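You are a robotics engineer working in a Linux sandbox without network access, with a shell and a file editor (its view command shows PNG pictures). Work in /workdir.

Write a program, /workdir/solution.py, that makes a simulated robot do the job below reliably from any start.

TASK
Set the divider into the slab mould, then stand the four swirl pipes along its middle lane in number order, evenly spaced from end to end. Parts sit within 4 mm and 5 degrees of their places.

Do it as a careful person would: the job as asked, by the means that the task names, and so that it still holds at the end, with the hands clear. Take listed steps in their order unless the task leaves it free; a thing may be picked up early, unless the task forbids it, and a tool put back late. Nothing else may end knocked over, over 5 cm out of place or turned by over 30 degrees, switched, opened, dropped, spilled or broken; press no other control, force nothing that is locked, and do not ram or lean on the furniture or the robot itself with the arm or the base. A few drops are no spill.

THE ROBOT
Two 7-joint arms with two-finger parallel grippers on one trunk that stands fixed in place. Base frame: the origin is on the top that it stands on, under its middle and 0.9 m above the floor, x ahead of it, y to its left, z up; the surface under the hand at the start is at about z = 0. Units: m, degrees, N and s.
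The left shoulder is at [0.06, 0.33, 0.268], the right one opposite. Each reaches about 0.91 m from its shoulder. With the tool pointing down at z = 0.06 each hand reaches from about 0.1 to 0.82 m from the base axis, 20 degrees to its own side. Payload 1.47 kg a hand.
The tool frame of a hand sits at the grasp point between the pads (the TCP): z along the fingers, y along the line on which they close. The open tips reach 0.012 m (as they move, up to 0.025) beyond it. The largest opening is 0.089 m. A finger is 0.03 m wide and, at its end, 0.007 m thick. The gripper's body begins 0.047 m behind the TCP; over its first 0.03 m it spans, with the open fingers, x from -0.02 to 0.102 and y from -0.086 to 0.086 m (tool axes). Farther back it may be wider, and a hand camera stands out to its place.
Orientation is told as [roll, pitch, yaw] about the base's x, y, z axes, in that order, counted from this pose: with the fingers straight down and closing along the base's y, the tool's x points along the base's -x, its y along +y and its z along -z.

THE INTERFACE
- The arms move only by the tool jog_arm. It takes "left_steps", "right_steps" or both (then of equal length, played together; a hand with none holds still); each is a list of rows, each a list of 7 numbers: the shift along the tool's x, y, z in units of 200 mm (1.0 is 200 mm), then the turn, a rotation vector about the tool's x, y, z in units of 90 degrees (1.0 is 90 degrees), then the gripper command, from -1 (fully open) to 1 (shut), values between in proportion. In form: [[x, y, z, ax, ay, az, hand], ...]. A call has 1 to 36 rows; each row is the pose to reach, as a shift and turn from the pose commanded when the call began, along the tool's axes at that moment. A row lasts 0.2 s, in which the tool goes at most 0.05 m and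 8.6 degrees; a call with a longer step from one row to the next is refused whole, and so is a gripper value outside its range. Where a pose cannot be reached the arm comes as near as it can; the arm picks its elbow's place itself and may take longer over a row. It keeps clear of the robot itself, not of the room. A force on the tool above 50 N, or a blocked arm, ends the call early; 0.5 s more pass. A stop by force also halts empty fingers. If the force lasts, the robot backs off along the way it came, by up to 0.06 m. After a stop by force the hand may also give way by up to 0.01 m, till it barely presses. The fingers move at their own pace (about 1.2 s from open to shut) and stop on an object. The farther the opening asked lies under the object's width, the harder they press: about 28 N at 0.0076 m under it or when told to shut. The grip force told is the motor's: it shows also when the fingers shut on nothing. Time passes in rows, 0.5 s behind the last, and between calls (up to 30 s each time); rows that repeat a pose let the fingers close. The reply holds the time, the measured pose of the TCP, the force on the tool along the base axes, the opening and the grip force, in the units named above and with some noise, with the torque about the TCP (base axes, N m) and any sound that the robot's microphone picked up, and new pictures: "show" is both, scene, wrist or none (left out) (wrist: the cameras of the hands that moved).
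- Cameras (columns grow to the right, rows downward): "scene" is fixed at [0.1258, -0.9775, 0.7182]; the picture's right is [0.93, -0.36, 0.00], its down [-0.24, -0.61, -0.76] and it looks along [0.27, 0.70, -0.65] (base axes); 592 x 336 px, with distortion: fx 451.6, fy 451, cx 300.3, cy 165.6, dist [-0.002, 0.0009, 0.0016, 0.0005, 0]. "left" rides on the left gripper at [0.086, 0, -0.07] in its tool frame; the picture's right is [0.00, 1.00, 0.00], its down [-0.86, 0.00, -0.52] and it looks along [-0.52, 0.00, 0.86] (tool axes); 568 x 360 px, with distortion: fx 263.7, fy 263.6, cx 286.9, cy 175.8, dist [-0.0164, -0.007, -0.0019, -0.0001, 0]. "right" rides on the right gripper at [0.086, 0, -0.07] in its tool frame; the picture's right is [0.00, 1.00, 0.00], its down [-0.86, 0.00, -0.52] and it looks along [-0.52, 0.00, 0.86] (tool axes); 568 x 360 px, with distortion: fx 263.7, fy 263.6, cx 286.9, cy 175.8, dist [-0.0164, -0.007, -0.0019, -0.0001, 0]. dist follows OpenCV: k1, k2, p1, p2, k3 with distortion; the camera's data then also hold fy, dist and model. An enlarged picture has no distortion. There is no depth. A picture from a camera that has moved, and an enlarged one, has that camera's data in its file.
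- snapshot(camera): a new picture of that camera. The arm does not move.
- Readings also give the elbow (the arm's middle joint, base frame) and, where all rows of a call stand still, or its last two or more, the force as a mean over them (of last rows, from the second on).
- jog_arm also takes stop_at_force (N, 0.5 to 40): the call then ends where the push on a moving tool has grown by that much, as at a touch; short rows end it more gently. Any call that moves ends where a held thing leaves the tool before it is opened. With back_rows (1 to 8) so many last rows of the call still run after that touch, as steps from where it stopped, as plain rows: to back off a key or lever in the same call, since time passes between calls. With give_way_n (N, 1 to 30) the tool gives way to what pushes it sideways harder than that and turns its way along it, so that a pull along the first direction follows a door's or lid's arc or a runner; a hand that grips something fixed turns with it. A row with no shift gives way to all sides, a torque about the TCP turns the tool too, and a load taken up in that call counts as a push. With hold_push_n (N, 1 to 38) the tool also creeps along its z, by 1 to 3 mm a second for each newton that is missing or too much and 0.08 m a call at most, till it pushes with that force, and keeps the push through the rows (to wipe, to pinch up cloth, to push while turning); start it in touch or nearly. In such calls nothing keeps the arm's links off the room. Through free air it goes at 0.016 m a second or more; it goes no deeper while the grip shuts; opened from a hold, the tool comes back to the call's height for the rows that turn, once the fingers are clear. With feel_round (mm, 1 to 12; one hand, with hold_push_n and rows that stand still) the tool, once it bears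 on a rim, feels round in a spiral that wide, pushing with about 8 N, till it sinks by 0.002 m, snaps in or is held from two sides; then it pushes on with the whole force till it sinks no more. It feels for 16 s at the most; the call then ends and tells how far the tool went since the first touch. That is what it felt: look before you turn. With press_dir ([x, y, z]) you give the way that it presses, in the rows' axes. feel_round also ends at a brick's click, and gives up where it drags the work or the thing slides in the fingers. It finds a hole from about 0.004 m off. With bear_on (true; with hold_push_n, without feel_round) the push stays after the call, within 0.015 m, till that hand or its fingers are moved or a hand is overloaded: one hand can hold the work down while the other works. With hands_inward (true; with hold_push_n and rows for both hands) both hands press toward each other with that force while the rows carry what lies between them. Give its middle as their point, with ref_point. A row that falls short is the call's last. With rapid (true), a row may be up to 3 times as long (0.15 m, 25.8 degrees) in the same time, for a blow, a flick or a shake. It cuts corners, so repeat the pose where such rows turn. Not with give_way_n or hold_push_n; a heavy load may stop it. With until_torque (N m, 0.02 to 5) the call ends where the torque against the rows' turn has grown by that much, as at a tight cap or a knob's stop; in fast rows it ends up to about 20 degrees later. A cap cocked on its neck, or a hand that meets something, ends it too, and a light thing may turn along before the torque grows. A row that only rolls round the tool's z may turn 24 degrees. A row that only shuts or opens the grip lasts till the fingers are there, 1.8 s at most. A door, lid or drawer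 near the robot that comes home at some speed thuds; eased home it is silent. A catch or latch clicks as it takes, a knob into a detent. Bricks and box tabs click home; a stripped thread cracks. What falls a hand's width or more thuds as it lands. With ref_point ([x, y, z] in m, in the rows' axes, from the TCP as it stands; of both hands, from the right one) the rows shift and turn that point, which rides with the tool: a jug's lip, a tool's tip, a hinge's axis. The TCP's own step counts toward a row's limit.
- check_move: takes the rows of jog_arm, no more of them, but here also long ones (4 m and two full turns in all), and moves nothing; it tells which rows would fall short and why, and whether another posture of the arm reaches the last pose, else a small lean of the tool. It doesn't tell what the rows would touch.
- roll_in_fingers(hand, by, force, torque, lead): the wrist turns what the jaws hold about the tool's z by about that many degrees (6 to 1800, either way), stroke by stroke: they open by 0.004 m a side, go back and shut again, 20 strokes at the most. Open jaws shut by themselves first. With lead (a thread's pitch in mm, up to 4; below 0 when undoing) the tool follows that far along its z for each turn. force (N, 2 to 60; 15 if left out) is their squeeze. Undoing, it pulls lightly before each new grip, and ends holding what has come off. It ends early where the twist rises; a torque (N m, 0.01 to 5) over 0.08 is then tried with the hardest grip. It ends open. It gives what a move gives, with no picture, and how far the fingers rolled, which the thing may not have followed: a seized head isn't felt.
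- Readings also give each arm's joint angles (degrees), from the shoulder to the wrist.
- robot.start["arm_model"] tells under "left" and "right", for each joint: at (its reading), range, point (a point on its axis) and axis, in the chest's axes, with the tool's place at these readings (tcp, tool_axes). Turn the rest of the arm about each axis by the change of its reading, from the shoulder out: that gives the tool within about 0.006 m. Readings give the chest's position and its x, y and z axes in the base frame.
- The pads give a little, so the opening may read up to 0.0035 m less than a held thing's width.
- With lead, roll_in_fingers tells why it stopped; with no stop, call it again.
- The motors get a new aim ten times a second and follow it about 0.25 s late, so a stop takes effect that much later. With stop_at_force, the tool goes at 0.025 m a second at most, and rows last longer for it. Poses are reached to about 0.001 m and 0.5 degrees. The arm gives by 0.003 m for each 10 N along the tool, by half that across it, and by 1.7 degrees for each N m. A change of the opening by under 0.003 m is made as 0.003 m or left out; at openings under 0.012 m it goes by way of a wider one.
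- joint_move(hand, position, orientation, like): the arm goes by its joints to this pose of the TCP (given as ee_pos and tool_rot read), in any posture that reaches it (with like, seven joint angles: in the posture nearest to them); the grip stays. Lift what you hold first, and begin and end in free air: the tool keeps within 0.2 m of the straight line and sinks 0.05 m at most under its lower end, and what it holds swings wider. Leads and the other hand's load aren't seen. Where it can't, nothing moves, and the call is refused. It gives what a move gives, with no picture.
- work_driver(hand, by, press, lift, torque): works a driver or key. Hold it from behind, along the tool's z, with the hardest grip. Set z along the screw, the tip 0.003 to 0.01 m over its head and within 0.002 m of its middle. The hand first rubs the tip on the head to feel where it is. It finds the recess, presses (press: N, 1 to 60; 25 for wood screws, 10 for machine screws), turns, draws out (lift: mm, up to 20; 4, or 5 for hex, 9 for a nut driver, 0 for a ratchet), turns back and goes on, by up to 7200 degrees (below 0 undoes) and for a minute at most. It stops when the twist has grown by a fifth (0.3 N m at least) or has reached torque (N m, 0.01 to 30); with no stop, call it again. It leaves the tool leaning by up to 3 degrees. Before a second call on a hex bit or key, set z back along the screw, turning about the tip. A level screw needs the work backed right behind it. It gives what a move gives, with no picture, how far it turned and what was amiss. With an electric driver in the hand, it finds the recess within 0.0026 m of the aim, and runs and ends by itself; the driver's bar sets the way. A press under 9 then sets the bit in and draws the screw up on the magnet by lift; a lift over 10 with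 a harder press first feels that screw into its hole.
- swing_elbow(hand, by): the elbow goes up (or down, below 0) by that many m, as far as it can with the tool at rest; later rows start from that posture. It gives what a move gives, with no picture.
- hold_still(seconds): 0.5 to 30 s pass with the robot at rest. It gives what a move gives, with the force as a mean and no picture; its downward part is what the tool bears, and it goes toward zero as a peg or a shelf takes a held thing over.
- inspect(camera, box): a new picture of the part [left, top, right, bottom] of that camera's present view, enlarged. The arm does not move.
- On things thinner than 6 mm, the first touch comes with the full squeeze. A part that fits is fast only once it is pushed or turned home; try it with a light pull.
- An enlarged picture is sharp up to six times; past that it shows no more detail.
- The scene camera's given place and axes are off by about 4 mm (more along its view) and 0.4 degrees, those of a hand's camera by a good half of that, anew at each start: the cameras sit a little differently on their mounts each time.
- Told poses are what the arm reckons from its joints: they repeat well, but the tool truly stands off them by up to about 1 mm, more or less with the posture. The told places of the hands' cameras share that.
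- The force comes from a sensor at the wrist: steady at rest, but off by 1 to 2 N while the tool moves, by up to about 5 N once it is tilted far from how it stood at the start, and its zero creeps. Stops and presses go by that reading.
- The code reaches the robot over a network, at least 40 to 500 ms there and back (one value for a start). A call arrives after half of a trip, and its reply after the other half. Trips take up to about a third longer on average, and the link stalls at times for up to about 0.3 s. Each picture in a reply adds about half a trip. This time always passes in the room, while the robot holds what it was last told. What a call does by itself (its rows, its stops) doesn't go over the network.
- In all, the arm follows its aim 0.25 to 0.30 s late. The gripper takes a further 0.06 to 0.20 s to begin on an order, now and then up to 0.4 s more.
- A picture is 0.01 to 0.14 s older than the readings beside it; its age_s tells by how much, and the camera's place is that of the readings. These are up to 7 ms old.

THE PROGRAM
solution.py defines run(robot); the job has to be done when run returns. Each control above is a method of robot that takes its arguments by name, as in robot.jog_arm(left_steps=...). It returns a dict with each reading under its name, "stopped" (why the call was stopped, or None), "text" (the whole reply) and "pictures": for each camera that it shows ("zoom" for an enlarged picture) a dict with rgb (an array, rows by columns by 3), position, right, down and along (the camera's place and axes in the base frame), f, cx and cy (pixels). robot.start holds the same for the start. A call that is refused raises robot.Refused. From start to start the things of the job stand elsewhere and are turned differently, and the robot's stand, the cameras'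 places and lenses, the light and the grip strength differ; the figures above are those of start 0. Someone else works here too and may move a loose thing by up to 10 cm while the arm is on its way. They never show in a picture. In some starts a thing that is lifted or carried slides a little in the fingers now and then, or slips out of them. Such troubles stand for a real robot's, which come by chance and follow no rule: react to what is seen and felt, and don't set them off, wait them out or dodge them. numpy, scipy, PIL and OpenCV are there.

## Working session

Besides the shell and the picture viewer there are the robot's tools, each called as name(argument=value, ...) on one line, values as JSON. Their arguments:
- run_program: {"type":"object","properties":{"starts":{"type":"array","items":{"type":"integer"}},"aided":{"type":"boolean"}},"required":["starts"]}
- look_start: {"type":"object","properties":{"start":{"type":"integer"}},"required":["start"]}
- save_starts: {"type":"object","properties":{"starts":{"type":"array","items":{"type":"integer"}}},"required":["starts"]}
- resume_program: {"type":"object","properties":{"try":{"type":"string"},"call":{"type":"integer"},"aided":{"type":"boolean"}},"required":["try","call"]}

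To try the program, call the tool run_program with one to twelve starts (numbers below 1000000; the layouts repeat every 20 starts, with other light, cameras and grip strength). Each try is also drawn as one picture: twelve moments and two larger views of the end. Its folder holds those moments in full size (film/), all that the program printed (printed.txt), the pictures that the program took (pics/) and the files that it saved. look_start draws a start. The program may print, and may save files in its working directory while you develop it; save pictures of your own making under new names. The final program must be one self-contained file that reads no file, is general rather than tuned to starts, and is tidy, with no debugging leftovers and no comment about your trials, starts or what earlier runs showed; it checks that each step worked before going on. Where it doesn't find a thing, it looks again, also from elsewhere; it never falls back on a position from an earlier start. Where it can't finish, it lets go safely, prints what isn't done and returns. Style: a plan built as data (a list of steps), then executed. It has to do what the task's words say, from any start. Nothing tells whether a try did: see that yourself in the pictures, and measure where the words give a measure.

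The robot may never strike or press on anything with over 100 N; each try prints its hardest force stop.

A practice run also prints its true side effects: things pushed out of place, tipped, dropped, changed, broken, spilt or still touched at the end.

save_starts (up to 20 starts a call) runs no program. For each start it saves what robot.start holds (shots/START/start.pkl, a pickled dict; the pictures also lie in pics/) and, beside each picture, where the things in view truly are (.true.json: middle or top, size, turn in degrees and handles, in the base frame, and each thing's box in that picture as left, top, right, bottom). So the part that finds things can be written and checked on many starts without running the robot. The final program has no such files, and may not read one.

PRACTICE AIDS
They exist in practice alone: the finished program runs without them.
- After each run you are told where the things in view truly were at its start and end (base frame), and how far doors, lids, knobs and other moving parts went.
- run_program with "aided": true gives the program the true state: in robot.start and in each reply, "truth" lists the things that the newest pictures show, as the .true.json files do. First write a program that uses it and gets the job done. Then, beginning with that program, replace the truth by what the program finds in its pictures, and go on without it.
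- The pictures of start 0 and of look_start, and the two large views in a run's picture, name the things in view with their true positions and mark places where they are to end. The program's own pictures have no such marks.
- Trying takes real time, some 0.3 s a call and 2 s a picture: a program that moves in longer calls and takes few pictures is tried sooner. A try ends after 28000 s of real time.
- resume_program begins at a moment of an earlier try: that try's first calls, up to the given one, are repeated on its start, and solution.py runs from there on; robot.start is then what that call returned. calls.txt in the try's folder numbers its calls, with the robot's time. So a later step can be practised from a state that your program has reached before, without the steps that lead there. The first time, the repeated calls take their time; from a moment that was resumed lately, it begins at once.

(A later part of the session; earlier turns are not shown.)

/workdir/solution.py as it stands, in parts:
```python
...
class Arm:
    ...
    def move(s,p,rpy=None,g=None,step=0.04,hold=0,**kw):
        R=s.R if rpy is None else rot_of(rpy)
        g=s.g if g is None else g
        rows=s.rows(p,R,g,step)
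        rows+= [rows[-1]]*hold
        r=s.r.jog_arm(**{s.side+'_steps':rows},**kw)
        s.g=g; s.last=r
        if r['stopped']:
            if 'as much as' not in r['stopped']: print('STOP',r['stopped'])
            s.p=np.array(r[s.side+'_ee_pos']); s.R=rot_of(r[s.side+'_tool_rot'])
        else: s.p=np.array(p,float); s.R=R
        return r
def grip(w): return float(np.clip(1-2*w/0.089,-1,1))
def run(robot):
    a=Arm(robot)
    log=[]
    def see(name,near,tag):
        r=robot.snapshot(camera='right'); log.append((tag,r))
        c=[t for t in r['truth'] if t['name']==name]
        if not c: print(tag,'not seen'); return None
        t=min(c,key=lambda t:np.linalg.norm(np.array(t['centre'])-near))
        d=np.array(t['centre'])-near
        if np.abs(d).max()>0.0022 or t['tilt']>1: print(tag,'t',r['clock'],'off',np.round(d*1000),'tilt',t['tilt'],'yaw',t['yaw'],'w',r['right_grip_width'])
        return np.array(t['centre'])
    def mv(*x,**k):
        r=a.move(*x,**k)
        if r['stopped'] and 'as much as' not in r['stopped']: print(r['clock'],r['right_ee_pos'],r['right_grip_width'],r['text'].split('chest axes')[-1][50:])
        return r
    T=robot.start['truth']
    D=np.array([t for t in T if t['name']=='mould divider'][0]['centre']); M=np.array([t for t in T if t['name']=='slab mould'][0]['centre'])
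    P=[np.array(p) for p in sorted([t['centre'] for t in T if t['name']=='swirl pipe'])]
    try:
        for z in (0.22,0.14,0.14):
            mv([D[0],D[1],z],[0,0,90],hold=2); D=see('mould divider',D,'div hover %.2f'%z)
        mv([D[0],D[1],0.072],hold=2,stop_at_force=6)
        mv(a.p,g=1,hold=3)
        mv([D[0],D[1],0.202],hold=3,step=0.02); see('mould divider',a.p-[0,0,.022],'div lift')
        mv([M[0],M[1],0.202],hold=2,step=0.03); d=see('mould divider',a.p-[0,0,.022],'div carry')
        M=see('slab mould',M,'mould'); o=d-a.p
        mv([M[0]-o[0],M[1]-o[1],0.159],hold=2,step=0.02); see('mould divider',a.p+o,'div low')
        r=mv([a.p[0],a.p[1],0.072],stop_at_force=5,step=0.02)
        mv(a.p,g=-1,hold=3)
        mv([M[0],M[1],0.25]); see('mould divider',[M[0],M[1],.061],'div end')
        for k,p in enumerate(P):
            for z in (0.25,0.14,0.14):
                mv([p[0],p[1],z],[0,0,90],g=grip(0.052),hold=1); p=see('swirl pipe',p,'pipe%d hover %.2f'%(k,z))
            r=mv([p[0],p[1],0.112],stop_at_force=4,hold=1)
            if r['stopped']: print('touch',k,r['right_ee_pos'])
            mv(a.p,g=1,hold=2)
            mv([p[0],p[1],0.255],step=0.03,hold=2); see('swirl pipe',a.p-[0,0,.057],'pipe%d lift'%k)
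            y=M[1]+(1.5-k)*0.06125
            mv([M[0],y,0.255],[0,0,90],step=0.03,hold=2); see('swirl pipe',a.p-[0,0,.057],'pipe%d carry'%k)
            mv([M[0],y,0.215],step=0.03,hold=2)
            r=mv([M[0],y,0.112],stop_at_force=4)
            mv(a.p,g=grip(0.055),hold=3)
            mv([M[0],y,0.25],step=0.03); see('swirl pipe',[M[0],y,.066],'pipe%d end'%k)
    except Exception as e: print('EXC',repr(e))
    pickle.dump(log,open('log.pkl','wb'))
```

View /tmp/m.png

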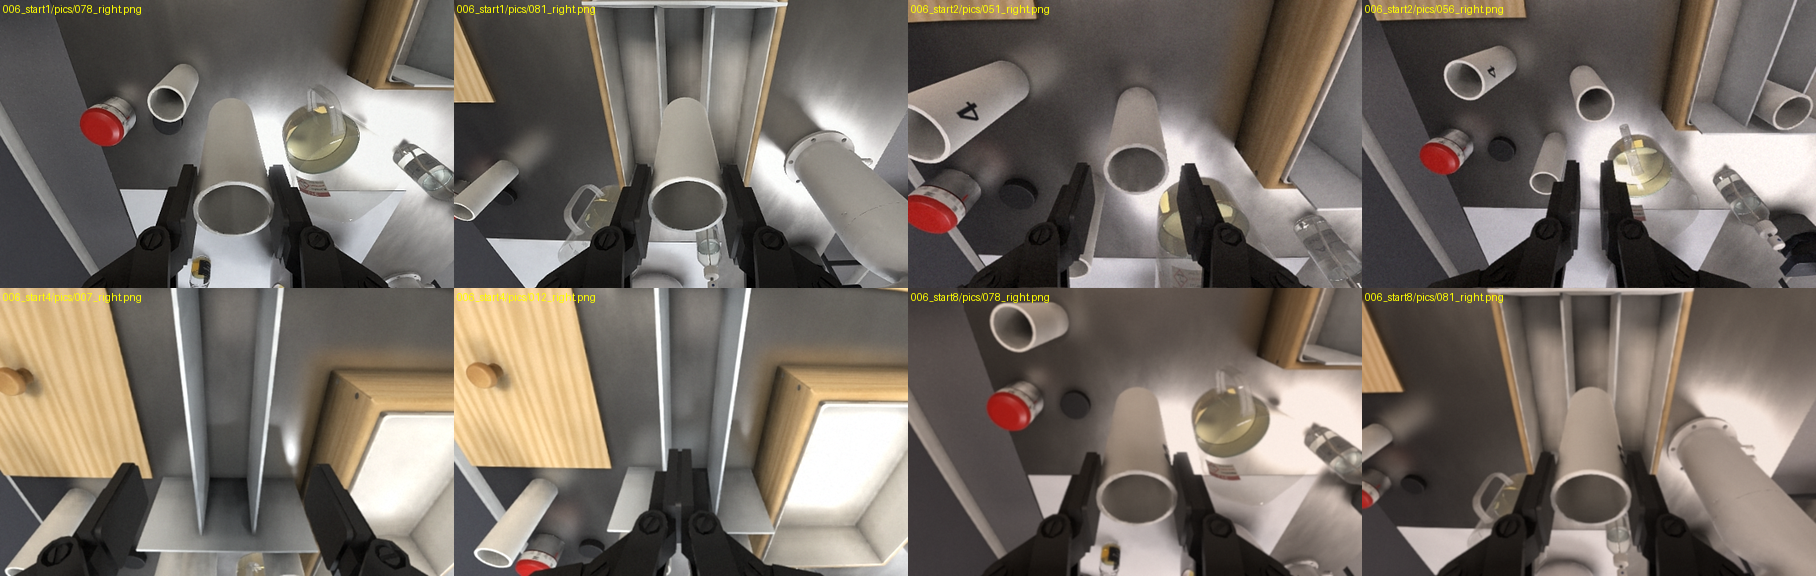

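```bash
cd /workdir; python3 - <<'E'
s=open('solution.py').read()
i=s.index('def run(robot)')
s=s[:i]+'''def run(robot):
    a=Arm(robot)
    class Lost(Exception): pass
    def see(name,near,tag):
        r=robot.snapshot(camera='right')
        c=[t for t in r['truth'] if t['name']==name]
        if not c: print(tag,'not seen'); return None
        t=min(c,key=lambda t:np.linalg.norm(np.array(t['centre'])-near))
        d=np.array(t['centre'])-near
        if np.abs(d).max()>0.0022 or t['tilt']>1: print(tag,'off',np.round(d*1000),'tilt',t['tilt'],'yaw',t['yaw'])
        return np.array(t['centre'])
    def mv(*x,**k):
        p0=a.p.copy()
        r=a.move(*x,**k)
        if r['stopped'] and 'left the tool' in r['stopped']:
            print('LOST from',p0,'to',x[0],'at',r['right_ee_pos'],r['text'].split('chest axes')[-1][190:]); robot.hold_still(seconds=3); raise Lost
        return r
    T=robot.start['truth']
    D=np.array([t for t in T if t['name']=='mould divider'][0]['centre']); M=np.array([t for t in T if t['name']=='slab mould'][0]['centre'])
    P=[np.array(t['centre']) for t in T if t['name']=='swirl pipe']
    for n in range(3):
      try:
        for z in (0.22,0.14,0.14):
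            mv([D[0],D[1],z],[0,0,90],g=-1,hold=2); D=see('mould divider',D,'div hover %.2f'%z)
        mv([D[0],D[1],0.072],hold=2,stop_at_force=6)
        mv(a.p,g=1,hold=3)
        mv([D[0],D[1],0.202],hold=1,step=0.01); see('mould divider',a.p-[0,0,.022],'div lift')
        mv([M[0],M[1],0.202],hold=2,step=0.02); d=see('mould divider',a.p-[0,0,.022],'div carry')
        M=see('slab mould',M,'mould'); o=d-a.p
        mv([M[0]-o[0],M[1]-o[1],0.159],hold=2,step=0.02); see('mould divider',a.p+o,'div low')
        r=mv([a.p[0],a.p[1],0.072],stop_at_force=5,step=0.02)
        mv(a.p,g=-1,hold=3)
        mv([M[0],M[1],0.25]); see('mould divider',[M[0],M[1],.061],'div end'); break
      except Lost: pass
    for k,p in enumerate(P):
      for n in range(3):
        try:
            for z in (0.25,0.14,0.14):
                mv([p[0],p[1],z],[0,0,90],g=grip(0.052),hold=1); p=see('swirl pipe',p,'pipe%d hover %.2f'%(k,z))
                if p is None or p[2]<0.04: return
            r=mv([p[0],p[1],0.112],stop_at_force=4,hold=1)
            if r['stopped']: print('touch',k,r['right_ee_pos'])
            mv(a.p,g=1,hold=2)
            mv([p[0],p[1],0.255],step=0.01,hold=1); see('swirl pipe',a.p-[0,0,.057],'pipe%d lift'%k)
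            y=M[1]+(1.5-k)*0.06125
            mv([M[0],y,0.255],[0,0,90],step=0.02,hold=2); see('swirl pipe',a.p-[0,0,.057],'pipe%d carry'%k)
            mv([M[0],y,0.215],step=0.03,hold=2)
            r=mv([M[0],y,0.112],stop_at_force=4)
            mv(a.p,g=grip(0.055),hold=3)
            mv([M[0],y,0.25],step=0.03); see('swirl pipe',[M[0],y,.066],'pipe%d end'%k); break
        except Lost: pass
'''
s=s.replace("if 'as much as' not in r['stopped']:","if 'as much as' not in r['stopped'] and 'left the' not in r['stopped']:")
open('solution.py','w').write(s)
E
cp solution.py dev/aided.py
```

```text
(no output)
```

run_program(starts=[2,4,13,14,15,16,17,18,19,20,21,22], aided=true)

```text
start 2: the program ran to its end; ended at 31 s after 21 calls; force stops 0; side effects: none; picture: runs/007_start2/film.png
truly, at the start (base frame, m): mould divider middle [0.472, -0.565, 0.05], turned -90.0 degrees; swirl pipe middle [0.419, -0.369, 0.055], turned -112.0 degrees; swirl pipe middle [0.487, -0.362, 0.055], turned -93.0 degrees; swirl pipe middle [0.55, -0.246, 0.055], turned -114.0 degrees; swirl pipe middle [0.619, -0.388, 0.055], turned -81.0 degrees; spray head middle [0.215, -0.165, 0.149], slid to -0.0 (shut 0.0, open 0.007); silicone spatula middle [0.383, 0.092, 0.108], turned 130.0 degrees; lye jug middle [0.41, -0.228, 0.068], turned 110.0 degrees; alcohol spray middle [0.215, -0.165, 0.067], turned -90.0 degrees; slab mould middle [0.265, -0.45, 0.039], turned -90.0 degrees; mixing bowl middle [0.355, 0.146, 0.076], turned -41.0 degrees; bamboo swirl stick middle [0.26, -0.665, 0.004], turned -2.0 degrees; white work mat middle [0.475, 0.155, 0.001], turned -91.0 degrees
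truly, at the end (base frame, m): mould divider middle [0.265, -0.451, 0.061], turned -90.0 degrees; swirl pipe middle [0.419, -0.347, 0.021], turned -171.0 degrees; swirl pipe middle [0.487, -0.362, 0.055], turned -93.0 degrees; swirl pipe middle [0.55, -0.246, 0.055], turned -114.0 degrees; swirl pipe middle [0.619, -0.388, 0.055], turned -81.0 degrees; lye jug middle [0.41, -0.228, 0.068], turned 110.0 degrees; spray head middle [0.215, -0.165, 0.149], slid to -0.0 (shut 0.0, open 0.007); slab mould middle [0.265, -0.45, 0.039], turned -90.0 degrees; silicone spatula middle [0.383, 0.092, 0.108], turned 130.0 degrees; alcohol spray middle [0.215, -0.165, 0.067], turned -90.0 degrees; jar lid middle [0.65, -0.235, 0.007], turned -90.0 degrees; mixing bowl middle [0.355, 0.146, 0.076], turned -41.0 degrees; dial middle [0.735, -0.245, 0.048], turned to 0.0 degrees (shut 0.0, open 355.0); kitchen timer middle [0.735, -0.245, 0.017], turned -80.0 degrees; mould lid middle [0.678, -0.585, 0.016], turned -90.0 degrees; white work mat middle [0.475, 0.155, 0.001], turned -91.0 degrees
truly, parts that move: spray head slides from 0 (shut) to 7 (open) mm: -0 at the start, -0 to -0 on the way, -0 at the end; dial turns from 0 (shut) to 355 (open) degrees: 0 at the start, 0 to 0 on the way, 0 at the end
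div lift off [  1.   0. -28.] tilt 0 yaw -90.0
div carry off [  1.   0. -28.] tilt 0 yaw -90.0
pipe0 hover 0.25 off [ -2.  21. -34.] tilt 90 yaw -171.0

start 4: the program ran to its end; ended at 137 s after 87 calls; force stops 0; side effects: none; picture: runs/007_start4/film.png
truly, at the start (base frame, m): mould divider middle [0.472, -0.565, 0.05], turned -90.0 degrees; swirl pipe middle [0.41, -0.397, 0.055], turned -74.0 degrees; swirl pipe middle [0.505, -0.382, 0.055], turned -102.0 degrees; swirl pipe middle [0.561, -0.293, 0.055], turned 72.0 degrees; swirl pipe middle [0.692, -0.396, 0.055], turned 138.0 degrees; silicone spatula middle [0.383, 0.092, 0.108], turned 130.0 degrees; spray head middle [0.215, -0.165, 0.149], slid to -0.0 (shut 0.0, open 0.007); lye jug middle [0.41, -0.228, 0.068], turned 110.0 degrees; mixing bowl middle [0.355, 0.146, 0.076], turned -41.0 degrees; alcohol spray middle [0.215, -0.165, 0.067], turned -90.0 degrees; slab mould middle [0.265, -0.45, 0.039], turned -90.0 degrees; white work mat middle [0.474, 0.155, 0.001], turned -90.0 degrees; fragrance jar middle [0.622, 0.19, 0.046], turned -78.0 degrees
truly, at the end (base frame, m): mould divider middle [0.265, -0.45, 0.061], turned -90.0 degrees; swirl pipe middle [0.266, -0.358, 0.066], turned -74.0 degrees; swirl pipe middle [0.265, -0.419, 0.066], turned -97.0 degrees; swirl pipe middle [0.265, -0.48, 0.066], turned 65.0 degrees; swirl pipe middle [0.265, -0.542, 0.066], turned 139.0 degrees; slab mould middle [0.265, -0.45, 0.039], turned -90.0 degrees; silicone spatula middle [0.383, 0.092, 0.108], turned 130.0 degrees; bamboo swirl stick middle [0.26, -0.665, 0.004], turned -2.0 degrees; spray head middle [0.215, -0.165, 0.149], slid to -0.0 (shut 0.0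, open 0.007); lye jug middle [0.41, -0.228, 0.068], turned 110.0 degrees; mixing bowl middle [0.355, 0.146, 0.076], turned -41.0 degrees; alcohol spray middle [0.215, -0.165, 0.067], turned -90.0 degrees; white work mat middle [0.474, 0.155, 0.001], turned -90.0 degrees; fragrance jar middle [0.622, 0.19, 0.046], turned -78.0 degrees
truly, parts that move: spray head slides from 0 (shut) to 7 (open) mm: -0 at the start, -0 to -0 on the way, -0 at the end; dial turns from 0 (shut) to 355 (open) degrees: 0 at the start, 0 to 0 on the way, 0 at the end
div carry off [ 0.  0. -8.] tilt 0 yaw -90.0

start 13: the program ran to its end; ended at 145 s after 87 calls; force stops 0; side effects: none; picture: runs/007_start13/film.png
truly, at the start (base frame, m): mould divider middle [0.472, -0.565, 0.05], turned -90.0 degrees; swirl pipe middle [0.421, -0.387, 0.055], turned -131.0 degrees; swirl pipe middle [0.487, -0.362, 0.055], turned -93.0 degrees; swirl pipe middle [0.561, -0.378, 0.055], turned -99.0 degrees; swirl pipe middle [0.573, -0.231, 0.055], turned -53.0 degrees; silicone spatula middle [0.383, 0.092, 0.108], turned 130.0 degrees; spray head middle [0.215, -0.165, 0.149], slid to -0.0 (shut 0.0, open 0.007); lye jug middle [0.41, -0.228, 0.068], turned 110.0 degrees; mixing bowl middle [0.355, 0.146, 0.076], turned -41.0 degrees; alcohol spray middle [0.215, -0.165, 0.067], turned -90.0 degrees; slab mould middle [0.265, -0.45, 0.039], turned -90.0 degrees; white work mat middle [0.474, 0.155, 0.001], turned -90.0 degrees; bamboo swirl stick middle [0.26, -0.665, 0.004], turned -2.0 degrees; fragrance jar middle [0.622, 0.19, 0.046], turned -78.0 degrees; jar lid middle [0.65, -0.235, 0.007], turned -90.0 degrees; mould lid middle [0.678, -0.585, 0.016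], turned -90.0 degrees
truly, at the end (base frame, m): mould divider middle [0.265, -0.45, 0.061], turned -90.0 degrees; swirl pipe middle [0.265, -0.358, 0.066], turned -131.0 degrees; swirl pipe middle [0.266, -0.42, 0.066], turned -93.0 degrees; swirl pipe middle [0.264, -0.481, 0.066], turned -99.0 degrees; swirl pipe middle [0.266, -0.543, 0.066], turned -56.0 degrees; silicone spatula middle [0.383, 0.092, 0.108], turned 130.0 degrees; slab mould middle [0.265, -0.45, 0.039], turned -90.0 degrees; spray head middle [0.215, -0.165, 0.149], slid to -0.0 (shut 0.0, open 0.007); bamboo swirl stick middle [0.26, -0.665, 0.004], turned -2.0 degrees; lye jug middle [0.41, -0.228, 0.068], turned 110.0 degrees; mixing bowl middle [0.355, 0.146, 0.076], turned -41.0 degrees; alcohol spray middle [0.215, -0.165, 0.067], turned -90.0 degrees; white work mat middle [0.474, 0.155, 0.001], turned -90.0 degrees; fragrance jar middle [0.622, 0.19, 0.046], turned -78.0 degrees; jar lid middle [0.65, -0.235, 0.007], turned -90.0 degrees
truly, parts that move: spray head slides from 0 (shut) to 7 (open) mm: -0 at the start, -0 to -0 on the way, -0 at the end; dial turns from 0 (shut) to 355 (open) degrees: 0 at the start, 0 to 0 on the way, 0 at the end

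start 14: the program ran to its end; ended at 158 s after 87 calls; force stops 0; side effects: none; picture: runs/007_start14/film.png
truly, at the start (base frame, m): mould divider middle [0.472, -0.565, 0.05], turned -90.0 degrees; swirl pipe middle [0.419, -0.371, 0.055], turned -92.0 degrees; swirl pipe middle [0.505, -0.388, 0.055], turned -92.0 degrees; swirl pipe middle [0.542, -0.244, 0.055], turned 91.0 degrees; swirl pipe middle [0.665, -0.376, 0.055], turned 90.0 degrees; silicone spatula middle [0.383, 0.092, 0.108], turned 130.0 degrees; spray head middle [0.215, -0.165, 0.149], slid to -0.0 (shut 0.0, open 0.007); lye jug middle [0.41, -0.228, 0.068], turned 110.0 degrees; alcohol spray middle [0.215, -0.165, 0.067], turned -90.0 degrees; mixing bowl middle [0.355, 0.146, 0.076], turned -41.0 degrees; slab mould middle [0.265, -0.45, 0.039], turned -90.0 degrees; white work mat middle [0.475, 0.155, 0.001], turned -91.0 degrees; bamboo swirl stick middle [0.26, -0.665, 0.004], turned -2.0 degrees; fragrance jar middle [0.622, 0.19, 0.046], turned -78.0 degrees; jar lid middle [0.65, -0.235, 0.007], turned -90.0 degrees; mould lid middle [0.678, -0.585, 0.016], turned -90.0 degrees
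truly, at the end (base frame, m): mould divider middle [0.265, -0.451, 0.061], turned -90.0 degrees; swirl pipe middle [0.265, -0.357, 0.066], turned -92.0 degrees; swirl pipe middle [0.266, -0.418, 0.066], turned -91.0 degrees; swirl pipe middle [0.266, -0.48, 0.066], turned 91.0 degrees; swirl pipe middle [0.265, -0.541, 0.066], turned 90.0 degrees; silicone spatula middle [0.383, 0.092, 0.108], turned 130.0 degrees; slab mould middle [0.265, -0.45, 0.039], turned -90.0 degrees; spray head middle [0.215, -0.165, 0.149], slid to -0.0 (shut 0.0, open 0.007); bamboo swirl stick middle [0.26, -0.665, 0.004], turned -2.0 degrees; lye jug middle [0.41, -0.228, 0.068], turned 110.0 degrees; alcohol spray middle [0.215, -0.165, 0.067], turned -90.0 degrees; mixing bowl middle [0.355, 0.146, 0.076], turned -41.0 degrees; white work mat middle [0.475, 0.155, 0.001], turned -91.0 degrees; fragrance jar middle [0.622, 0.19, 0.046], turned -78.0 degrees; jar lid middle [0.65, -0.235, 0.007], turned -90.0 degrees
truly, parts that move: spray head slides from 0 (shut) to 7 (open) mm: -0 at the start, -0 to -0 on the way, -0 at the end; dial turns from 0 (shut) to 355 (open) degrees: 0 at the start, 0 to 0 on the way, 0 at the end
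pipe1 carry off [ 0.  1. -6.] tilt 0 yaw -91.0

start 15: the program ran to its end; ended at 147 s after 97 calls; force stops 0; side effects: none; picture: runs/007_start15/film.png
truly, at the start (base frame, m): mould divider middle [0.472, -0.565, 0.05], turned -90.0 degrees; swirl pipe middle [0.42, -0.386, 0.055], turned -88.0 degrees; swirl pipe middle [0.48, -0.382, 0.055], turned -90.0 degrees; swirl pipe middle [0.548, -0.354, 0.055], turned -56.0 degrees; swirl pipe middle [0.633, -0.338, 0.055], turned 174.0 degrees; silicone spatula middle [0.383, 0.092, 0.108], turned 130.0 degrees; spray head middle [0.215, -0.165, 0.149], slid to -0.0 (shut 0.0, open 0.007); slab mould middle [0.265, -0.45, 0.039], turned -90.0 degrees; lye jug middle [0.41, -0.228, 0.068], turned 110.0 degrees; mixing bowl middle [0.355, 0.146, 0.076], turned -41.0 degrees; alcohol spray middle [0.215, -0.165, 0.067], turned -90.0 degrees; bamboo swirl stick middle [0.26, -0.665, 0.004], turned -2.0 degrees; white work mat middle [0.475, 0.155, 0.001], turned -91.0 degrees; mould lid middle [0.678, -0.585, 0.016], turned -90.0 degrees; fragrance jar middle [0.622, 0.19, 0.046], turned -78.0 degrees; jar lid middle [0.65, -0.235, 0.007], turned -90.0 degrees
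truly, at the end (base frame, m): mould divider middle [0.266, -0.45, 0.061], turned -90.0 degrees; swirl pipe middle [0.264, -0.359, 0.066], turned -88.0 degrees; swirl pipe middle [0.265, -0.42, 0.066], turned -90.0 degrees; swirl pipe middle [0.265, -0.479, 0.066], turned -57.0 degrees; swirl pipe middle [0.265, -0.54, 0.066], turned 170.0 degrees; silicone spatula middle [0.383, 0.092, 0.108], turned 130.0 degrees; slab mould middle [0.265, -0.45, 0.039], turned -90.0 degrees; spray head middle [0.215, -0.165, 0.149], slid to -0.0 (shut 0.0, open 0.007); bamboo swirl stick middle [0.26, -0.665, 0.004], turned -2.0 degrees; lye jug middle [0.41, -0.228, 0.068], turned 110.0 degrees; mixing bowl middle [0.355, 0.146, 0.076], turned -41.0 degrees; alcohol spray middle [0.215, -0.165, 0.067], turned -90.0 degrees; white work mat middle [0.475, 0.155, 0.001], turned -91.0 degrees; fragrance jar middle [0.622, 0.19, 0.046], turned -78.0 degrees; jar lid middle [0.65, -0.235, 0.007], turned -90.0 degrees
truly, parts that move: spray head slides from 0 (shut) to 7 (open) mm: -0 at the start, -0 to -0 on the way, -0 at the end; dial turns from 0 (shut) to 355 (open) degrees: 0 at the start, 0 to 0 on the way, 0 at the end
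LOST from [ 0.48  -0.382  0.112] to [np.float64(0.48), np.float64(-0.382), 0.255] at [0.48, -0.3821, 0.1523] 
pipe1 carry off [ 0. -1. -5.] tilt 0 yaw -90.0

start 16: the program ran to its end; ended at 175 s after 107 calls; force stops 0; side effects: none; picture: runs/007_start16/film.png
truly, at the start (base frame, m): mould divider middle [0.472, -0.565, 0.05], turned -90.0 degrees; swirl pipe middle [0.424, -0.374, 0.055], turned -101.0 degrees; swirl pipe middle [0.487, -0.362, 0.055], turned -93.0 degrees; swirl pipe middle [0.555, -0.259, 0.055], turned -112.0 degrees; swirl pipe middle [0.559, -0.356, 0.055], turned -93.0 degrees; spray head middle [0.215, -0.165, 0.149], slid to -0.0 (shut 0.0, open 0.007); silicone spatula middle [0.383, 0.092, 0.108], turned 130.0 degrees; lye jug middle [0.41, -0.228, 0.068], turned 110.0 degrees; slab mould middle [0.265, -0.45, 0.039], turned -90.0 degrees; alcohol spray middle [0.215, -0.165, 0.067], turned -90.0 degrees; mixing bowl middle [0.355, 0.146, 0.076], turned -41.0 degrees; bamboo swirl stick middle [0.26, -0.665, 0.004], turned -2.0 degrees; white work mat middle [0.474, 0.155, 0.001], turned -90.0 degrees
truly, at the end (base frame, m): mould divider middle [0.265, -0.451, 0.061], turned -90.0 degrees; swirl pipe middle [0.264, -0.357, 0.066], turned -101.0 degrees; swirl pipe middle [0.265, -0.419, 0.066], turned -93.0 degrees; swirl pipe middle [0.265, -0.48, 0.066], turned -112.0 degrees; swirl pipe middle [0.264, -0.542, 0.066], turned -89.0 degrees; slab mould middle [0.265, -0.45, 0.039], turned -90.0 degrees; bamboo swirl stick middle [0.26, -0.665, 0.004], turned -2.0 degrees; spray head middle [0.215, -0.165, 0.149], slid to -0.0 (shut 0.0, open 0.007); silicone spatula middle [0.383, 0.092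, 0.108], turned 130.0 degrees; lye jug middle [0.41, -0.228, 0.068], turned 110.0 degrees; alcohol spray middle [0.215, -0.165, 0.067], turned -90.0 degrees; mixing bowl middle [0.355, 0.146, 0.076], turned -41.0 degrees; white work mat middle [0.474, 0.155, 0.001], turned -90.0 degrees
truly, parts that move: spray head slides from 0 (shut) to 7 (open) mm: -0 at the start, -0 to -0 on the way, -0 at the end; dial turns from 0 (shut) to 355 (open) degrees: 0 at the start, 0 to 0 on the way, 0 at the end
LOST from [ 0.472 -0.565  0.072] to [np.float64(0.472), np.float64(-0.565), 0.202] at [0.472, -0.5654, 0.1851] 
div hover 0.22 off [13. -2.  0.] tilt 0 yaw -90.0
div low off [ 0.  0. -3.] tilt 0 yaw -90.0
LOST from [ 0.559 -0.356  0.112] to [np.float64(0.559), np.float64(-0.356), 0.255] at [0.5583, -0.3556, 0.1727]

start 17: the program ran to its end; ended at 158 s after 97 calls; force stops 0; side effects: none; picture: runs/007_start17/film.png
truly, at the start (base frame, m): mould divider middle [0.472, -0.565, 0.05], turned -90.0 degrees; swirl pipe middle [0.414, -0.389, 0.055], turned -116.0 degrees; swirl pipe middle [0.484, -0.369, 0.055], turned -113.0 degrees; swirl pipe middle [0.558, -0.348, 0.055], turned -108.0 degrees; swirl pipe middle [0.66, -0.345, 0.055], turned -162.0 degrees; slab mould middle [0.265, -0.45, 0.039], turned -90.0 degrees; spray head middle [0.215, -0.165, 0.149], slid to -0.0 (shut 0.0, open 0.007); silicone spatula middle [0.383, 0.092, 0.108], turned 130.0 degrees; lye jug middle [0.41, -0.228, 0.068], turned 110.0 degrees; alcohol spray middle [0.215, -0.165, 0.067], turned -90.0 degrees; mixing bowl middle [0.355, 0.146, 0.076], turned -41.0 degrees; bamboo swirl stick middle [0.26, -0.665, 0.004], turned -2.0 degrees;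 white work mat middle [0.475, 0.155, 0.001], turned -91.0 degrees
truly, at the end (base frame, m): mould divider middle [0.266, -0.451, 0.061], turned -90.0 degrees; swirl pipe middle [0.265, -0.359, 0.066], turned -116.0 degrees; swirl pipe middle [0.264, -0.419, 0.066], turned -113.0 degrees; swirl pipe middle [0.266, -0.481, 0.066], turned -108.0 degrees; swirl pipe middle [0.265, -0.541, 0.066], turned -169.0 degrees; slab mould middle [0.265, -0.45, 0.039], turned -90.0 degrees; bamboo swirl stick middle [0.26, -0.665, 0.004], turned -2.0 degrees; spray head middle [0.215, -0.165, 0.149], slid to -0.0 (shut 0.0, open 0.007); silicone spatula middle [0.383, 0.092, 0.108], turned 130.0 degrees; mixing bowl middle [0.355, 0.146, 0.076], turned -41.0 degrees; alcohol spray middle [0.215, -0.165, 0.067], turned -90.0 degrees; lye jug middle [0.41, -0.228, 0.068], turned 110.0 degrees; white work mat middle [0.475, 0.155, 0.001], turned -91.0 degrees
truly, parts that move: spray head slides from 0 (shut) to 7 (open) mm: -0 at the start, -0 to -0 on the way, -0 at the end; dial turns from 0 (shut) to 355 (open) degrees: 0 at the start, 0 to 0 on the way, 0 at the end
div carry off [ 0.  0. -6.] tilt 0 yaw -90.0
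LOST from [ 0.66  -0.345  0.112] to [np.float64(0.66), np.float64(-0.345), 0.255] at [0.6591, -0.3447, 0.2346]

start 18: the program ran to its end; ended at 162 s after 87 calls; force stops 0; side effects: none; picture: runs/007_start18/film.png
truly, at the start (base frame, m): mould divider middle [0.472, -0.565, 0.05], turned -90.0 degrees; swirl pipe middle [0.44, -0.372, 0.055], turned -102.0 degrees; swirl pipe middle [0.569, -0.376, 0.055], turned -16.0 degrees; swirl pipe middle [0.566, -0.19, 0.055], turned -88.0 degrees; swirl pipe middle [0.727, -0.362, 0.055], turned 25.0 degrees; silicone spatula middle [0.383, 0.092, 0.108], turned 130.0 degrees; slab mould middle [0.265, -0.45, 0.039], turned -90.0 degrees; lye jug middle [0.41, -0.228, 0.068], turned 110.0 degrees; mixing bowl middle [0.355, 0.146, 0.076], turned -41.0 degrees; white work mat middle [0.474, 0.155, 0.001], turned -90.0 degrees; fragrance jar middle [0.622, 0.19, 0.046], turned -78.0 degrees; spray head middle [0.215, -0.165, 0.149], slid to -0.0 (shut 0.0, open 0.007); jar lid middle [0.65, -0.235, 0.007], turned -90.0 degrees; bamboo swirl stick middle [0.26, -0.665, 0.004], turned -2.0 degrees; dial middle [0.735, -0.245, 0.048], turned to 0.0 degrees (shut 0.0, open 355.0); alcohol spray middle [0.215, -0.165, 0.067], turned -90.0 degrees
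truly, at the end (base frame, m): mould divider middle [0.266, -0.45, 0.061], turned -90.0 degrees; swirl pipe middle [0.265, -0.36, 0.066], turned -102.0 degrees; swirl pipe middle [0.265, -0.422, 0.066], turned -16.0 degrees; swirl pipe middle [0.264, -0.48, 0.066], turned -88.0 degrees; swirl pipe middle [0.266, -0.54, 0.066], turned 25.0 degrees; slab mould middle [0.265, -0.45, 0.039], turned -90.0 degrees; silicone spatula middle [0.383, 0.092, 0.108], turned 130.0 degrees; bamboo swirl stick middle [0.26, -0.665, 0.004], turned -2.0 degrees; lye jug middle [0.41, -0.228, 0.068], turned 110.0 degrees; mixing bowl middle [0.355, 0.146, 0.076], turned -41.0 degrees; white work mat middle [0.474, 0.155, 0.001], turned -90.0 degrees; fragrance jar middle [0.622, 0.19, 0.046], turned -78.0 degrees; spray head middle [0.215, -0.165, 0.149], slid to -0.0 (shut 0.0, open 0.007); jar lid middle [0.65, -0.235, 0.007], turned -90.0 degrees; dial middle [0.735, -0.245, 0.048], turned to 0.0 degrees (shut 0.0, open 355.0); alcohol spray middle [0.215, -0.165, 0.067], turned -90.0 degrees
truly, parts that move: spray head slides from 0 (shut) to 7 (open) mm: -0 at the start, -0 to -0 on the way, -0 at the end; dial turns from 0 (shut) to 355 (open) degrees: 0 at the start, 0 to 0 on the way, 0 at the end
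pipe1 carry off [ 0. -3.  0.] tilt 1 yaw -16.0
pipe1 end off [ 0. -3.  0.] tilt 0 yaw -16.0

start 19: the program ran to its end; ended at 156 s after 107 calls; force stops 0; side effects: none; picture: runs/007_start19/film.png
truly, at the start (base frame, m): mould divider middle [0.472, -0.565, 0.05], turned -90.0 degrees; swirl pipe middle [0.3, -0.245, 0.055], turned -63.0 degrees; swirl pipe middle [0.434, -0.372, 0.055], turned -79.0 degrees; swirl pipe middle [0.522, -0.396, 0.055], turned -108.0 degrees; swirl pipe middle [0.578, -0.28, 0.055], turned -1.0 degrees; silicone spatula middle [0.383, 0.092, 0.108], turned 130.0 degrees; slab mould middle [0.265, -0.45, 0.039], turned -90.0 degrees; mixing bowl middle [0.355, 0.146, 0.076], turned -41.0 degrees; lye jug middle [0.41, -0.228, 0.068], turned 110.0 degrees; spray head middle [0.215, -0.165, 0.149], slid to -0.0 (shut 0.0, open 0.007); white work mat middle [0.475, 0.155, 0.001], turned -91.0 degrees; bamboo swirl stick middle [0.26, -0.665, 0.004], turned -2.0 degrees; fragrance jar middle [0.622, 0.19, 0.046], turned -78.0 degrees; alcohol spray middle [0.215, -0.165, 0.067], turned -90.0 degrees; mould lid middle [0.678, -0.585, 0.016], turned -90.0 degrees; jar lid middle [0.65, -0.235, 0.007], turned -90.0 degrees
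truly, at the end (base frame, m): mould divider middle [0.266, -0.451, 0.061], turned -90.0 degrees; swirl pipe middle [0.265, -0.359, 0.066], turned -64.0 degrees; swirl pipe middle [0.265, -0.42, 0.066], turned -84.0 degrees; swirl pipe middle [0.265, -0.481, 0.066], turned -116.0 degrees; swirl pipe middle [0.265, -0.541, 0.066], turned -5.0 degrees; silicone spatula middle [0.383, 0.092, 0.108], turned 130.0 degrees; slab mould middle [0.265, -0.45, 0.039], turned -90.0 degrees; bamboo swirl stick middle [0.26, -0.665, 0.004], turned -2.0 degrees; mixing bowl middle [0.355, 0.146, 0.076], turned -41.0 degrees; lye jug middle [0.41, -0.228, 0.068], turned 110.0 degrees; spray head middle [0.215, -0.165, 0.149], slid to -0.0 (shut 0.0, open 0.007); white work mat middle [0.475, 0.155, 0.001], turned -91.0 degrees; fragrance jar middle [0.622, 0.19, 0.046], turned -78.0 degrees; alcohol spray middle [0.215, -0.165, 0.067], turned -90.0 degrees; jar lid middle [0.65, -0.235, 0.007], turned -90.0 degrees; dial middle [0.735, -0.245, 0.048], turned to 0.0 degrees (shut 0.0, open 355.0)
truly, parts that move: spray head slides from 0 (shut) to 7 (open) mm: -0 at the start, -0 to -0 on the way, -0 at the end; dial turns from 0 (shut) to 355 (open) degrees: 0 at the start, 0 to 0 on the way, 0 at the end
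touch 0 [0.2997, -0.2446, 0.1139]
LOST from [ 0.434 -0.372  0.112] to [np.float64(0.434), np.float64(-0.372), 0.255] at [0.4334, -0.3718, 0.1676] 
LOST from [ 0.522 -0.396  0.112] to [np.float64(0.522), np.float64(-0.396), 0.255] at [0.5222, -0.3958, 0.1524] 
pipe2 hover 0.25 off [-4.  0.  0.] tilt 0 yaw -116.0

start 20: the program ran to its end; ended at 164 s after 102 calls; force stops 0; side effects: none; picture: runs/007_start20/film.png
truly, at the start (base frame, m): mould divider middle [0.472, -0.565, 0.05], turned -90.0 degrees; swirl pipe middle [0.415, -0.376, 0.055], turned -95.0 degrees; swirl pipe middle [0.48, -0.392, 0.055], turned -102.0 degrees; swirl pipe middle [0.589, -0.328, 0.055], turned -61.0 degrees; swirl pipe middle [0.675, -0.355, 0.055], turned 36.0 degrees; silicone spatula middle [0.383, 0.092, 0.108], turned 130.0 degrees; mixing bowl middle [0.355, 0.146, 0.076], turned -41.0 degrees; slab mould middle [0.265, -0.45, 0.039], turned -90.0 degrees; spray head middle [0.215, -0.165, 0.149], slid to -0.0 (shut 0.0, open 0.007); lye jug middle [0.41, -0.228, 0.068], turned 110.0 degrees; white work mat middle [0.475, 0.155, 0.001], turned -91.0 degrees; bamboo swirl stick middle [0.26, -0.665, 0.004], turned -2.0 degrees; fragrance jar middle [0.622, 0.19, 0.046], turned -78.0 degrees; alcohol spray middle [0.215, -0.165, 0.067], turned -90.0 degrees; jar lid middle [0.65, -0.235, 0.007], turned -90.0 degrees
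truly, at the end (base frame, m): mould divider middle [0.266, -0.45, 0.061], turned -90.0 degrees; swirl pipe middle [0.264, -0.358, 0.066], turned -90.0 degrees; swirl pipe middle [0.266, -0.42, 0.066], turned -102.0 degrees; swirl pipe middle [0.677, -0.303, 0.021], turned -83.0 degrees; swirl pipe middle [0.265, -0.48, 0.066], turned 22.0 degrees; dial middle [0.735, -0.245, 0.048], turned to 0.0 degrees (shut 0.0, open 355.0); silicone spatula middle [0.383, 0.092, 0.108], turned 130.0 degrees; kitchen timer middle [0.735, -0.245, 0.017], turned -80.0 degrees; jar lid middle [0.65, -0.235, 0.007], turned -90.0 degrees; mixing bowl middle [0.355, 0.146, 0.076], turned -41.0 degrees; mould lid middle [0.678, -0.585, 0.016], turned -90.0 degrees; spray head middle [0.215, -0.165, 0.149], slid to -0.0 (shut 0.0, open 0.007); lye jug middle [0.41, -0.228, 0.068], turned 110.0 degrees; white work mat middle [0.475, 0.155, 0.001], turned -91.0 degrees; fragrance jar middle [0.622, 0.19, 0.046], turned -78.0 degrees; alcohol spray middle [0.215, -0.165, 0.067], turned -90.0 degrees
truly, parts that move: spray head slides from 0 (shut) to 7 (open) mm: -0 at the start, -0 to -0 on the way, -0 at the end; dial turns from 0 (shut) to 355 (open) degrees: 0 at the start, 0 to 0 on the way, 0 at the end
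div carry off [ 0.  0. -7.] tilt 0 yaw -90.0
LOST from [ 0.415 -0.376  0.112] to [np.float64(0.415), np.float64(-0.376), 0.255] at [0.4149, -0.3752, 0.1574] 
LOST from [ 0.415 -0.376  0.112] to [np.float64(0.415), np.float64(-0.376), 0.255] at [0.4154, -0.3757, 0.1647] 
LOST from [ 0.589 -0.328  0.112] to [np.float64(0.589), np.float64(-0.328), 0.255] at [0.5885, -0.3279, 0.2413] 
pipe2 hover 0.25 off [ 92. -24.   0.] tilt 0 yaw 22.0
pipe3 hover 0.25 off [  2.  52. -34.] tilt 90 yaw -83.0

start 21: the program ran to its end; ended at 168 s after 107 calls; force stops 0; side effects: none; picture: runs/007_start21/film.png
truly, at the start (base frame, m): mould divider middle [0.522, -0.565, 0.05], turned -90.0 degrees; swirl pipe middle [0.471, -0.38, 0.055], turned -96.0 degrees; swirl pipe middle [0.534, -0.389, 0.055], turned -100.0 degrees; swirl pipe middle [0.597, -0.302, 0.055], turned -87.0 degrees; swirl pipe middle [0.666, -0.304, 0.055], turned 74.0 degrees; silicone spatula middle [0.433, 0.092, 0.108], turned 130.0 degrees; spray head middle [0.265, -0.165, 0.149], slid to -0.0 (shut 0.0, open 0.007); slab mould middle [0.315, -0.45, 0.039], turned -90.0 degrees; mixing bowl middle [0.405, 0.146, 0.076], turned -41.0 degrees; lye jug middle [0.46, -0.228, 0.068], turned 110.0 degrees; alcohol spray middle [0.265, -0.165, 0.067], turned -90.0 degrees; white work mat middle [0.525, 0.155, 0.001], turned -91.0 degrees; bamboo swirl stick middle [0.31, -0.665, 0.004], turned -2.0 degrees; fragrance jar middle [0.672, 0.19, 0.046], turned -78.0 degrees
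truly, at the end (base frame, m): mould divider middle [0.315, -0.45, 0.061], turned -90.0 degrees; swirl pipe middle [0.313, -0.357, 0.066], turned -90.0 degrees; swirl pipe middle [0.314, -0.419, 0.066], turned -95.0 degrees; swirl pipe middle [0.313, -0.479, 0.066], turned -89.0 degrees; swirl pipe middle [0.314, -0.542, 0.066], turned 74.0 degrees; slab mould middle [0.314, -0.45, 0.039], turned -90.0 degrees; silicone spatula middle [0.433, 0.092, 0.108], turned 130.0 degrees; bamboo swirl stick middle [0.309, -0.66, 0.004], turned 19.0 degrees; spray head middle [0.265, -0.165, 0.149], slid to -0.0 (shut 0.0, open 0.007); mixing bowl middle [0.405, 0.146, 0.076], turned -41.0 degrees; lye jug middle [0.46, -0.228, 0.068], turned 110.0 degrees; alcohol spray middle [0.265, -0.165, 0.067], turned -90.0 degrees; white work mat middle [0.525, 0.155, 0.001], turned -91.0 degrees; fragrance jar middle [0.672, 0.19, 0.046], turned -78.0 degrees
truly, parts that move: spray head slides from 0 (shut) to 7 (open) mm: -0 at the start, -0 to -0 on the way, -0 at the end; dial turns from 0 (shut) to 355 (open) degrees: 0 at the start, 0 to 0 on the way, 0 at the end
LOST from [ 0.522 -0.565  0.072] to [np.float64(0.522), np.float64(-0.565), 0.202] at [0.5222, -0.565, 0.1375] 
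LOST from [ 0.521 -0.565  0.072] to [np.float64(0.521), np.float64(-0.565), 0.202] at [0.5214, -0.5652, 0.2024] 
div hover 0.22 off [-20.   3.   0.] tilt 0 yaw -98.0
div lift off [ 0.  0. -1.] tilt 2 yaw -90.0
div carry off [ 0.  1. -1.] tilt 2 yaw -90.0
div low off [0. 0. 0.] tilt 2 yaw -90.0
pipe0 carry off [-1.  2. -7.] tilt 0 yaw -90.0

start 22: the program ran to its end; ended at 135 s after 87 calls; force stops 0; side effects: none; picture: runs/007_start22/film.png
truly, at the start (base frame, m): mould divider middle [0.472, -0.565, 0.05], turned -90.0 degrees; swirl pipe middle [0.419, -0.369, 0.055], turned -112.0 degrees; swirl pipe middle [0.487, -0.362, 0.055], turned -93.0 degrees; swirl pipe middle [0.55, -0.246, 0.055], turned -114.0 degrees; swirl pipe middle [0.619, -0.388, 0.055], turned -81.0 degrees; silicone spatula middle [0.383, 0.092, 0.108], turned 130.0 degrees; spray head middle [0.215, -0.165, 0.149], slid to -0.0 (shut 0.0, open 0.007); lye jug middle [0.41, -0.228, 0.068], turned 110.0 degrees; mixing bowl middle [0.355, 0.146, 0.076], turned -41.0 degrees; alcohol spray middle [0.215, -0.165, 0.067], turned -90.0 degrees; slab mould middle [0.265, -0.45, 0.039], turned -90.0 degrees; white work mat middle [0.475, 0.155, 0.001], turned -91.0 degrees; bamboo swirl stick middle [0.26, -0.665, 0.004], turned -2.0 degrees; fragrance jar middle [0.622, 0.19, 0.046], turned -78.0 degrees; jar lid middle [0.65, -0.235, 0.007], turned -90.0 degrees
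truly, at the end (base frame, m): mould divider middle [0.266, -0.45, 0.061], turned -90.0 degrees; swirl pipe middle [0.265, -0.358, 0.066], turned -112.0 degrees; swirl pipe middle [0.264, -0.42, 0.066], turned -93.0 degrees; swirl pipe middle [0.265, -0.481, 0.066], turned -115.0 degrees; swirl pipe middle [0.264, -0.543, 0.066], turned -81.0 degrees; slab mould middle [0.265, -0.45, 0.039], turned -90.0 degrees; silicone spatula middle [0.383, 0.092, 0.108], turned 130.0 degrees; spray head middle [0.215, -0.165, 0.149], slid to -0.0 (shut 0.0, open 0.007); bamboo swirl stick middle [0.26, -0.665, 0.004], turned -2.0 degrees; lye jug middle [0.41, -0.228, 0.068], turned 110.0 degrees; mixing bowl middle [0.355, 0.146, 0.076], turned -41.0 degrees; alcohol spray middle [0.215, -0.165, 0.067], turned -90.0 degrees; white work mat middle [0.475, 0.155, 0.001], turned -91.0 degrees; fragrance jar middle [0.622, 0.19, 0.046], turned -78.0 degrees; jar lid middle [0.65, -0.235, 0.007], turned -90.0 degrees
truly, parts that move: spray head slides from 0 (shut) to 7 (open) mm: -0 at the start, -0 to -0 on the way, -0 at the end; dial turns from 0 (shut) to 355 (open) degrees: 0 at the start, 0 to 0 on the way, 0 at the end
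div hover 0.14 off [  4. -50.   0.] tilt 0 yaw -90.0
```

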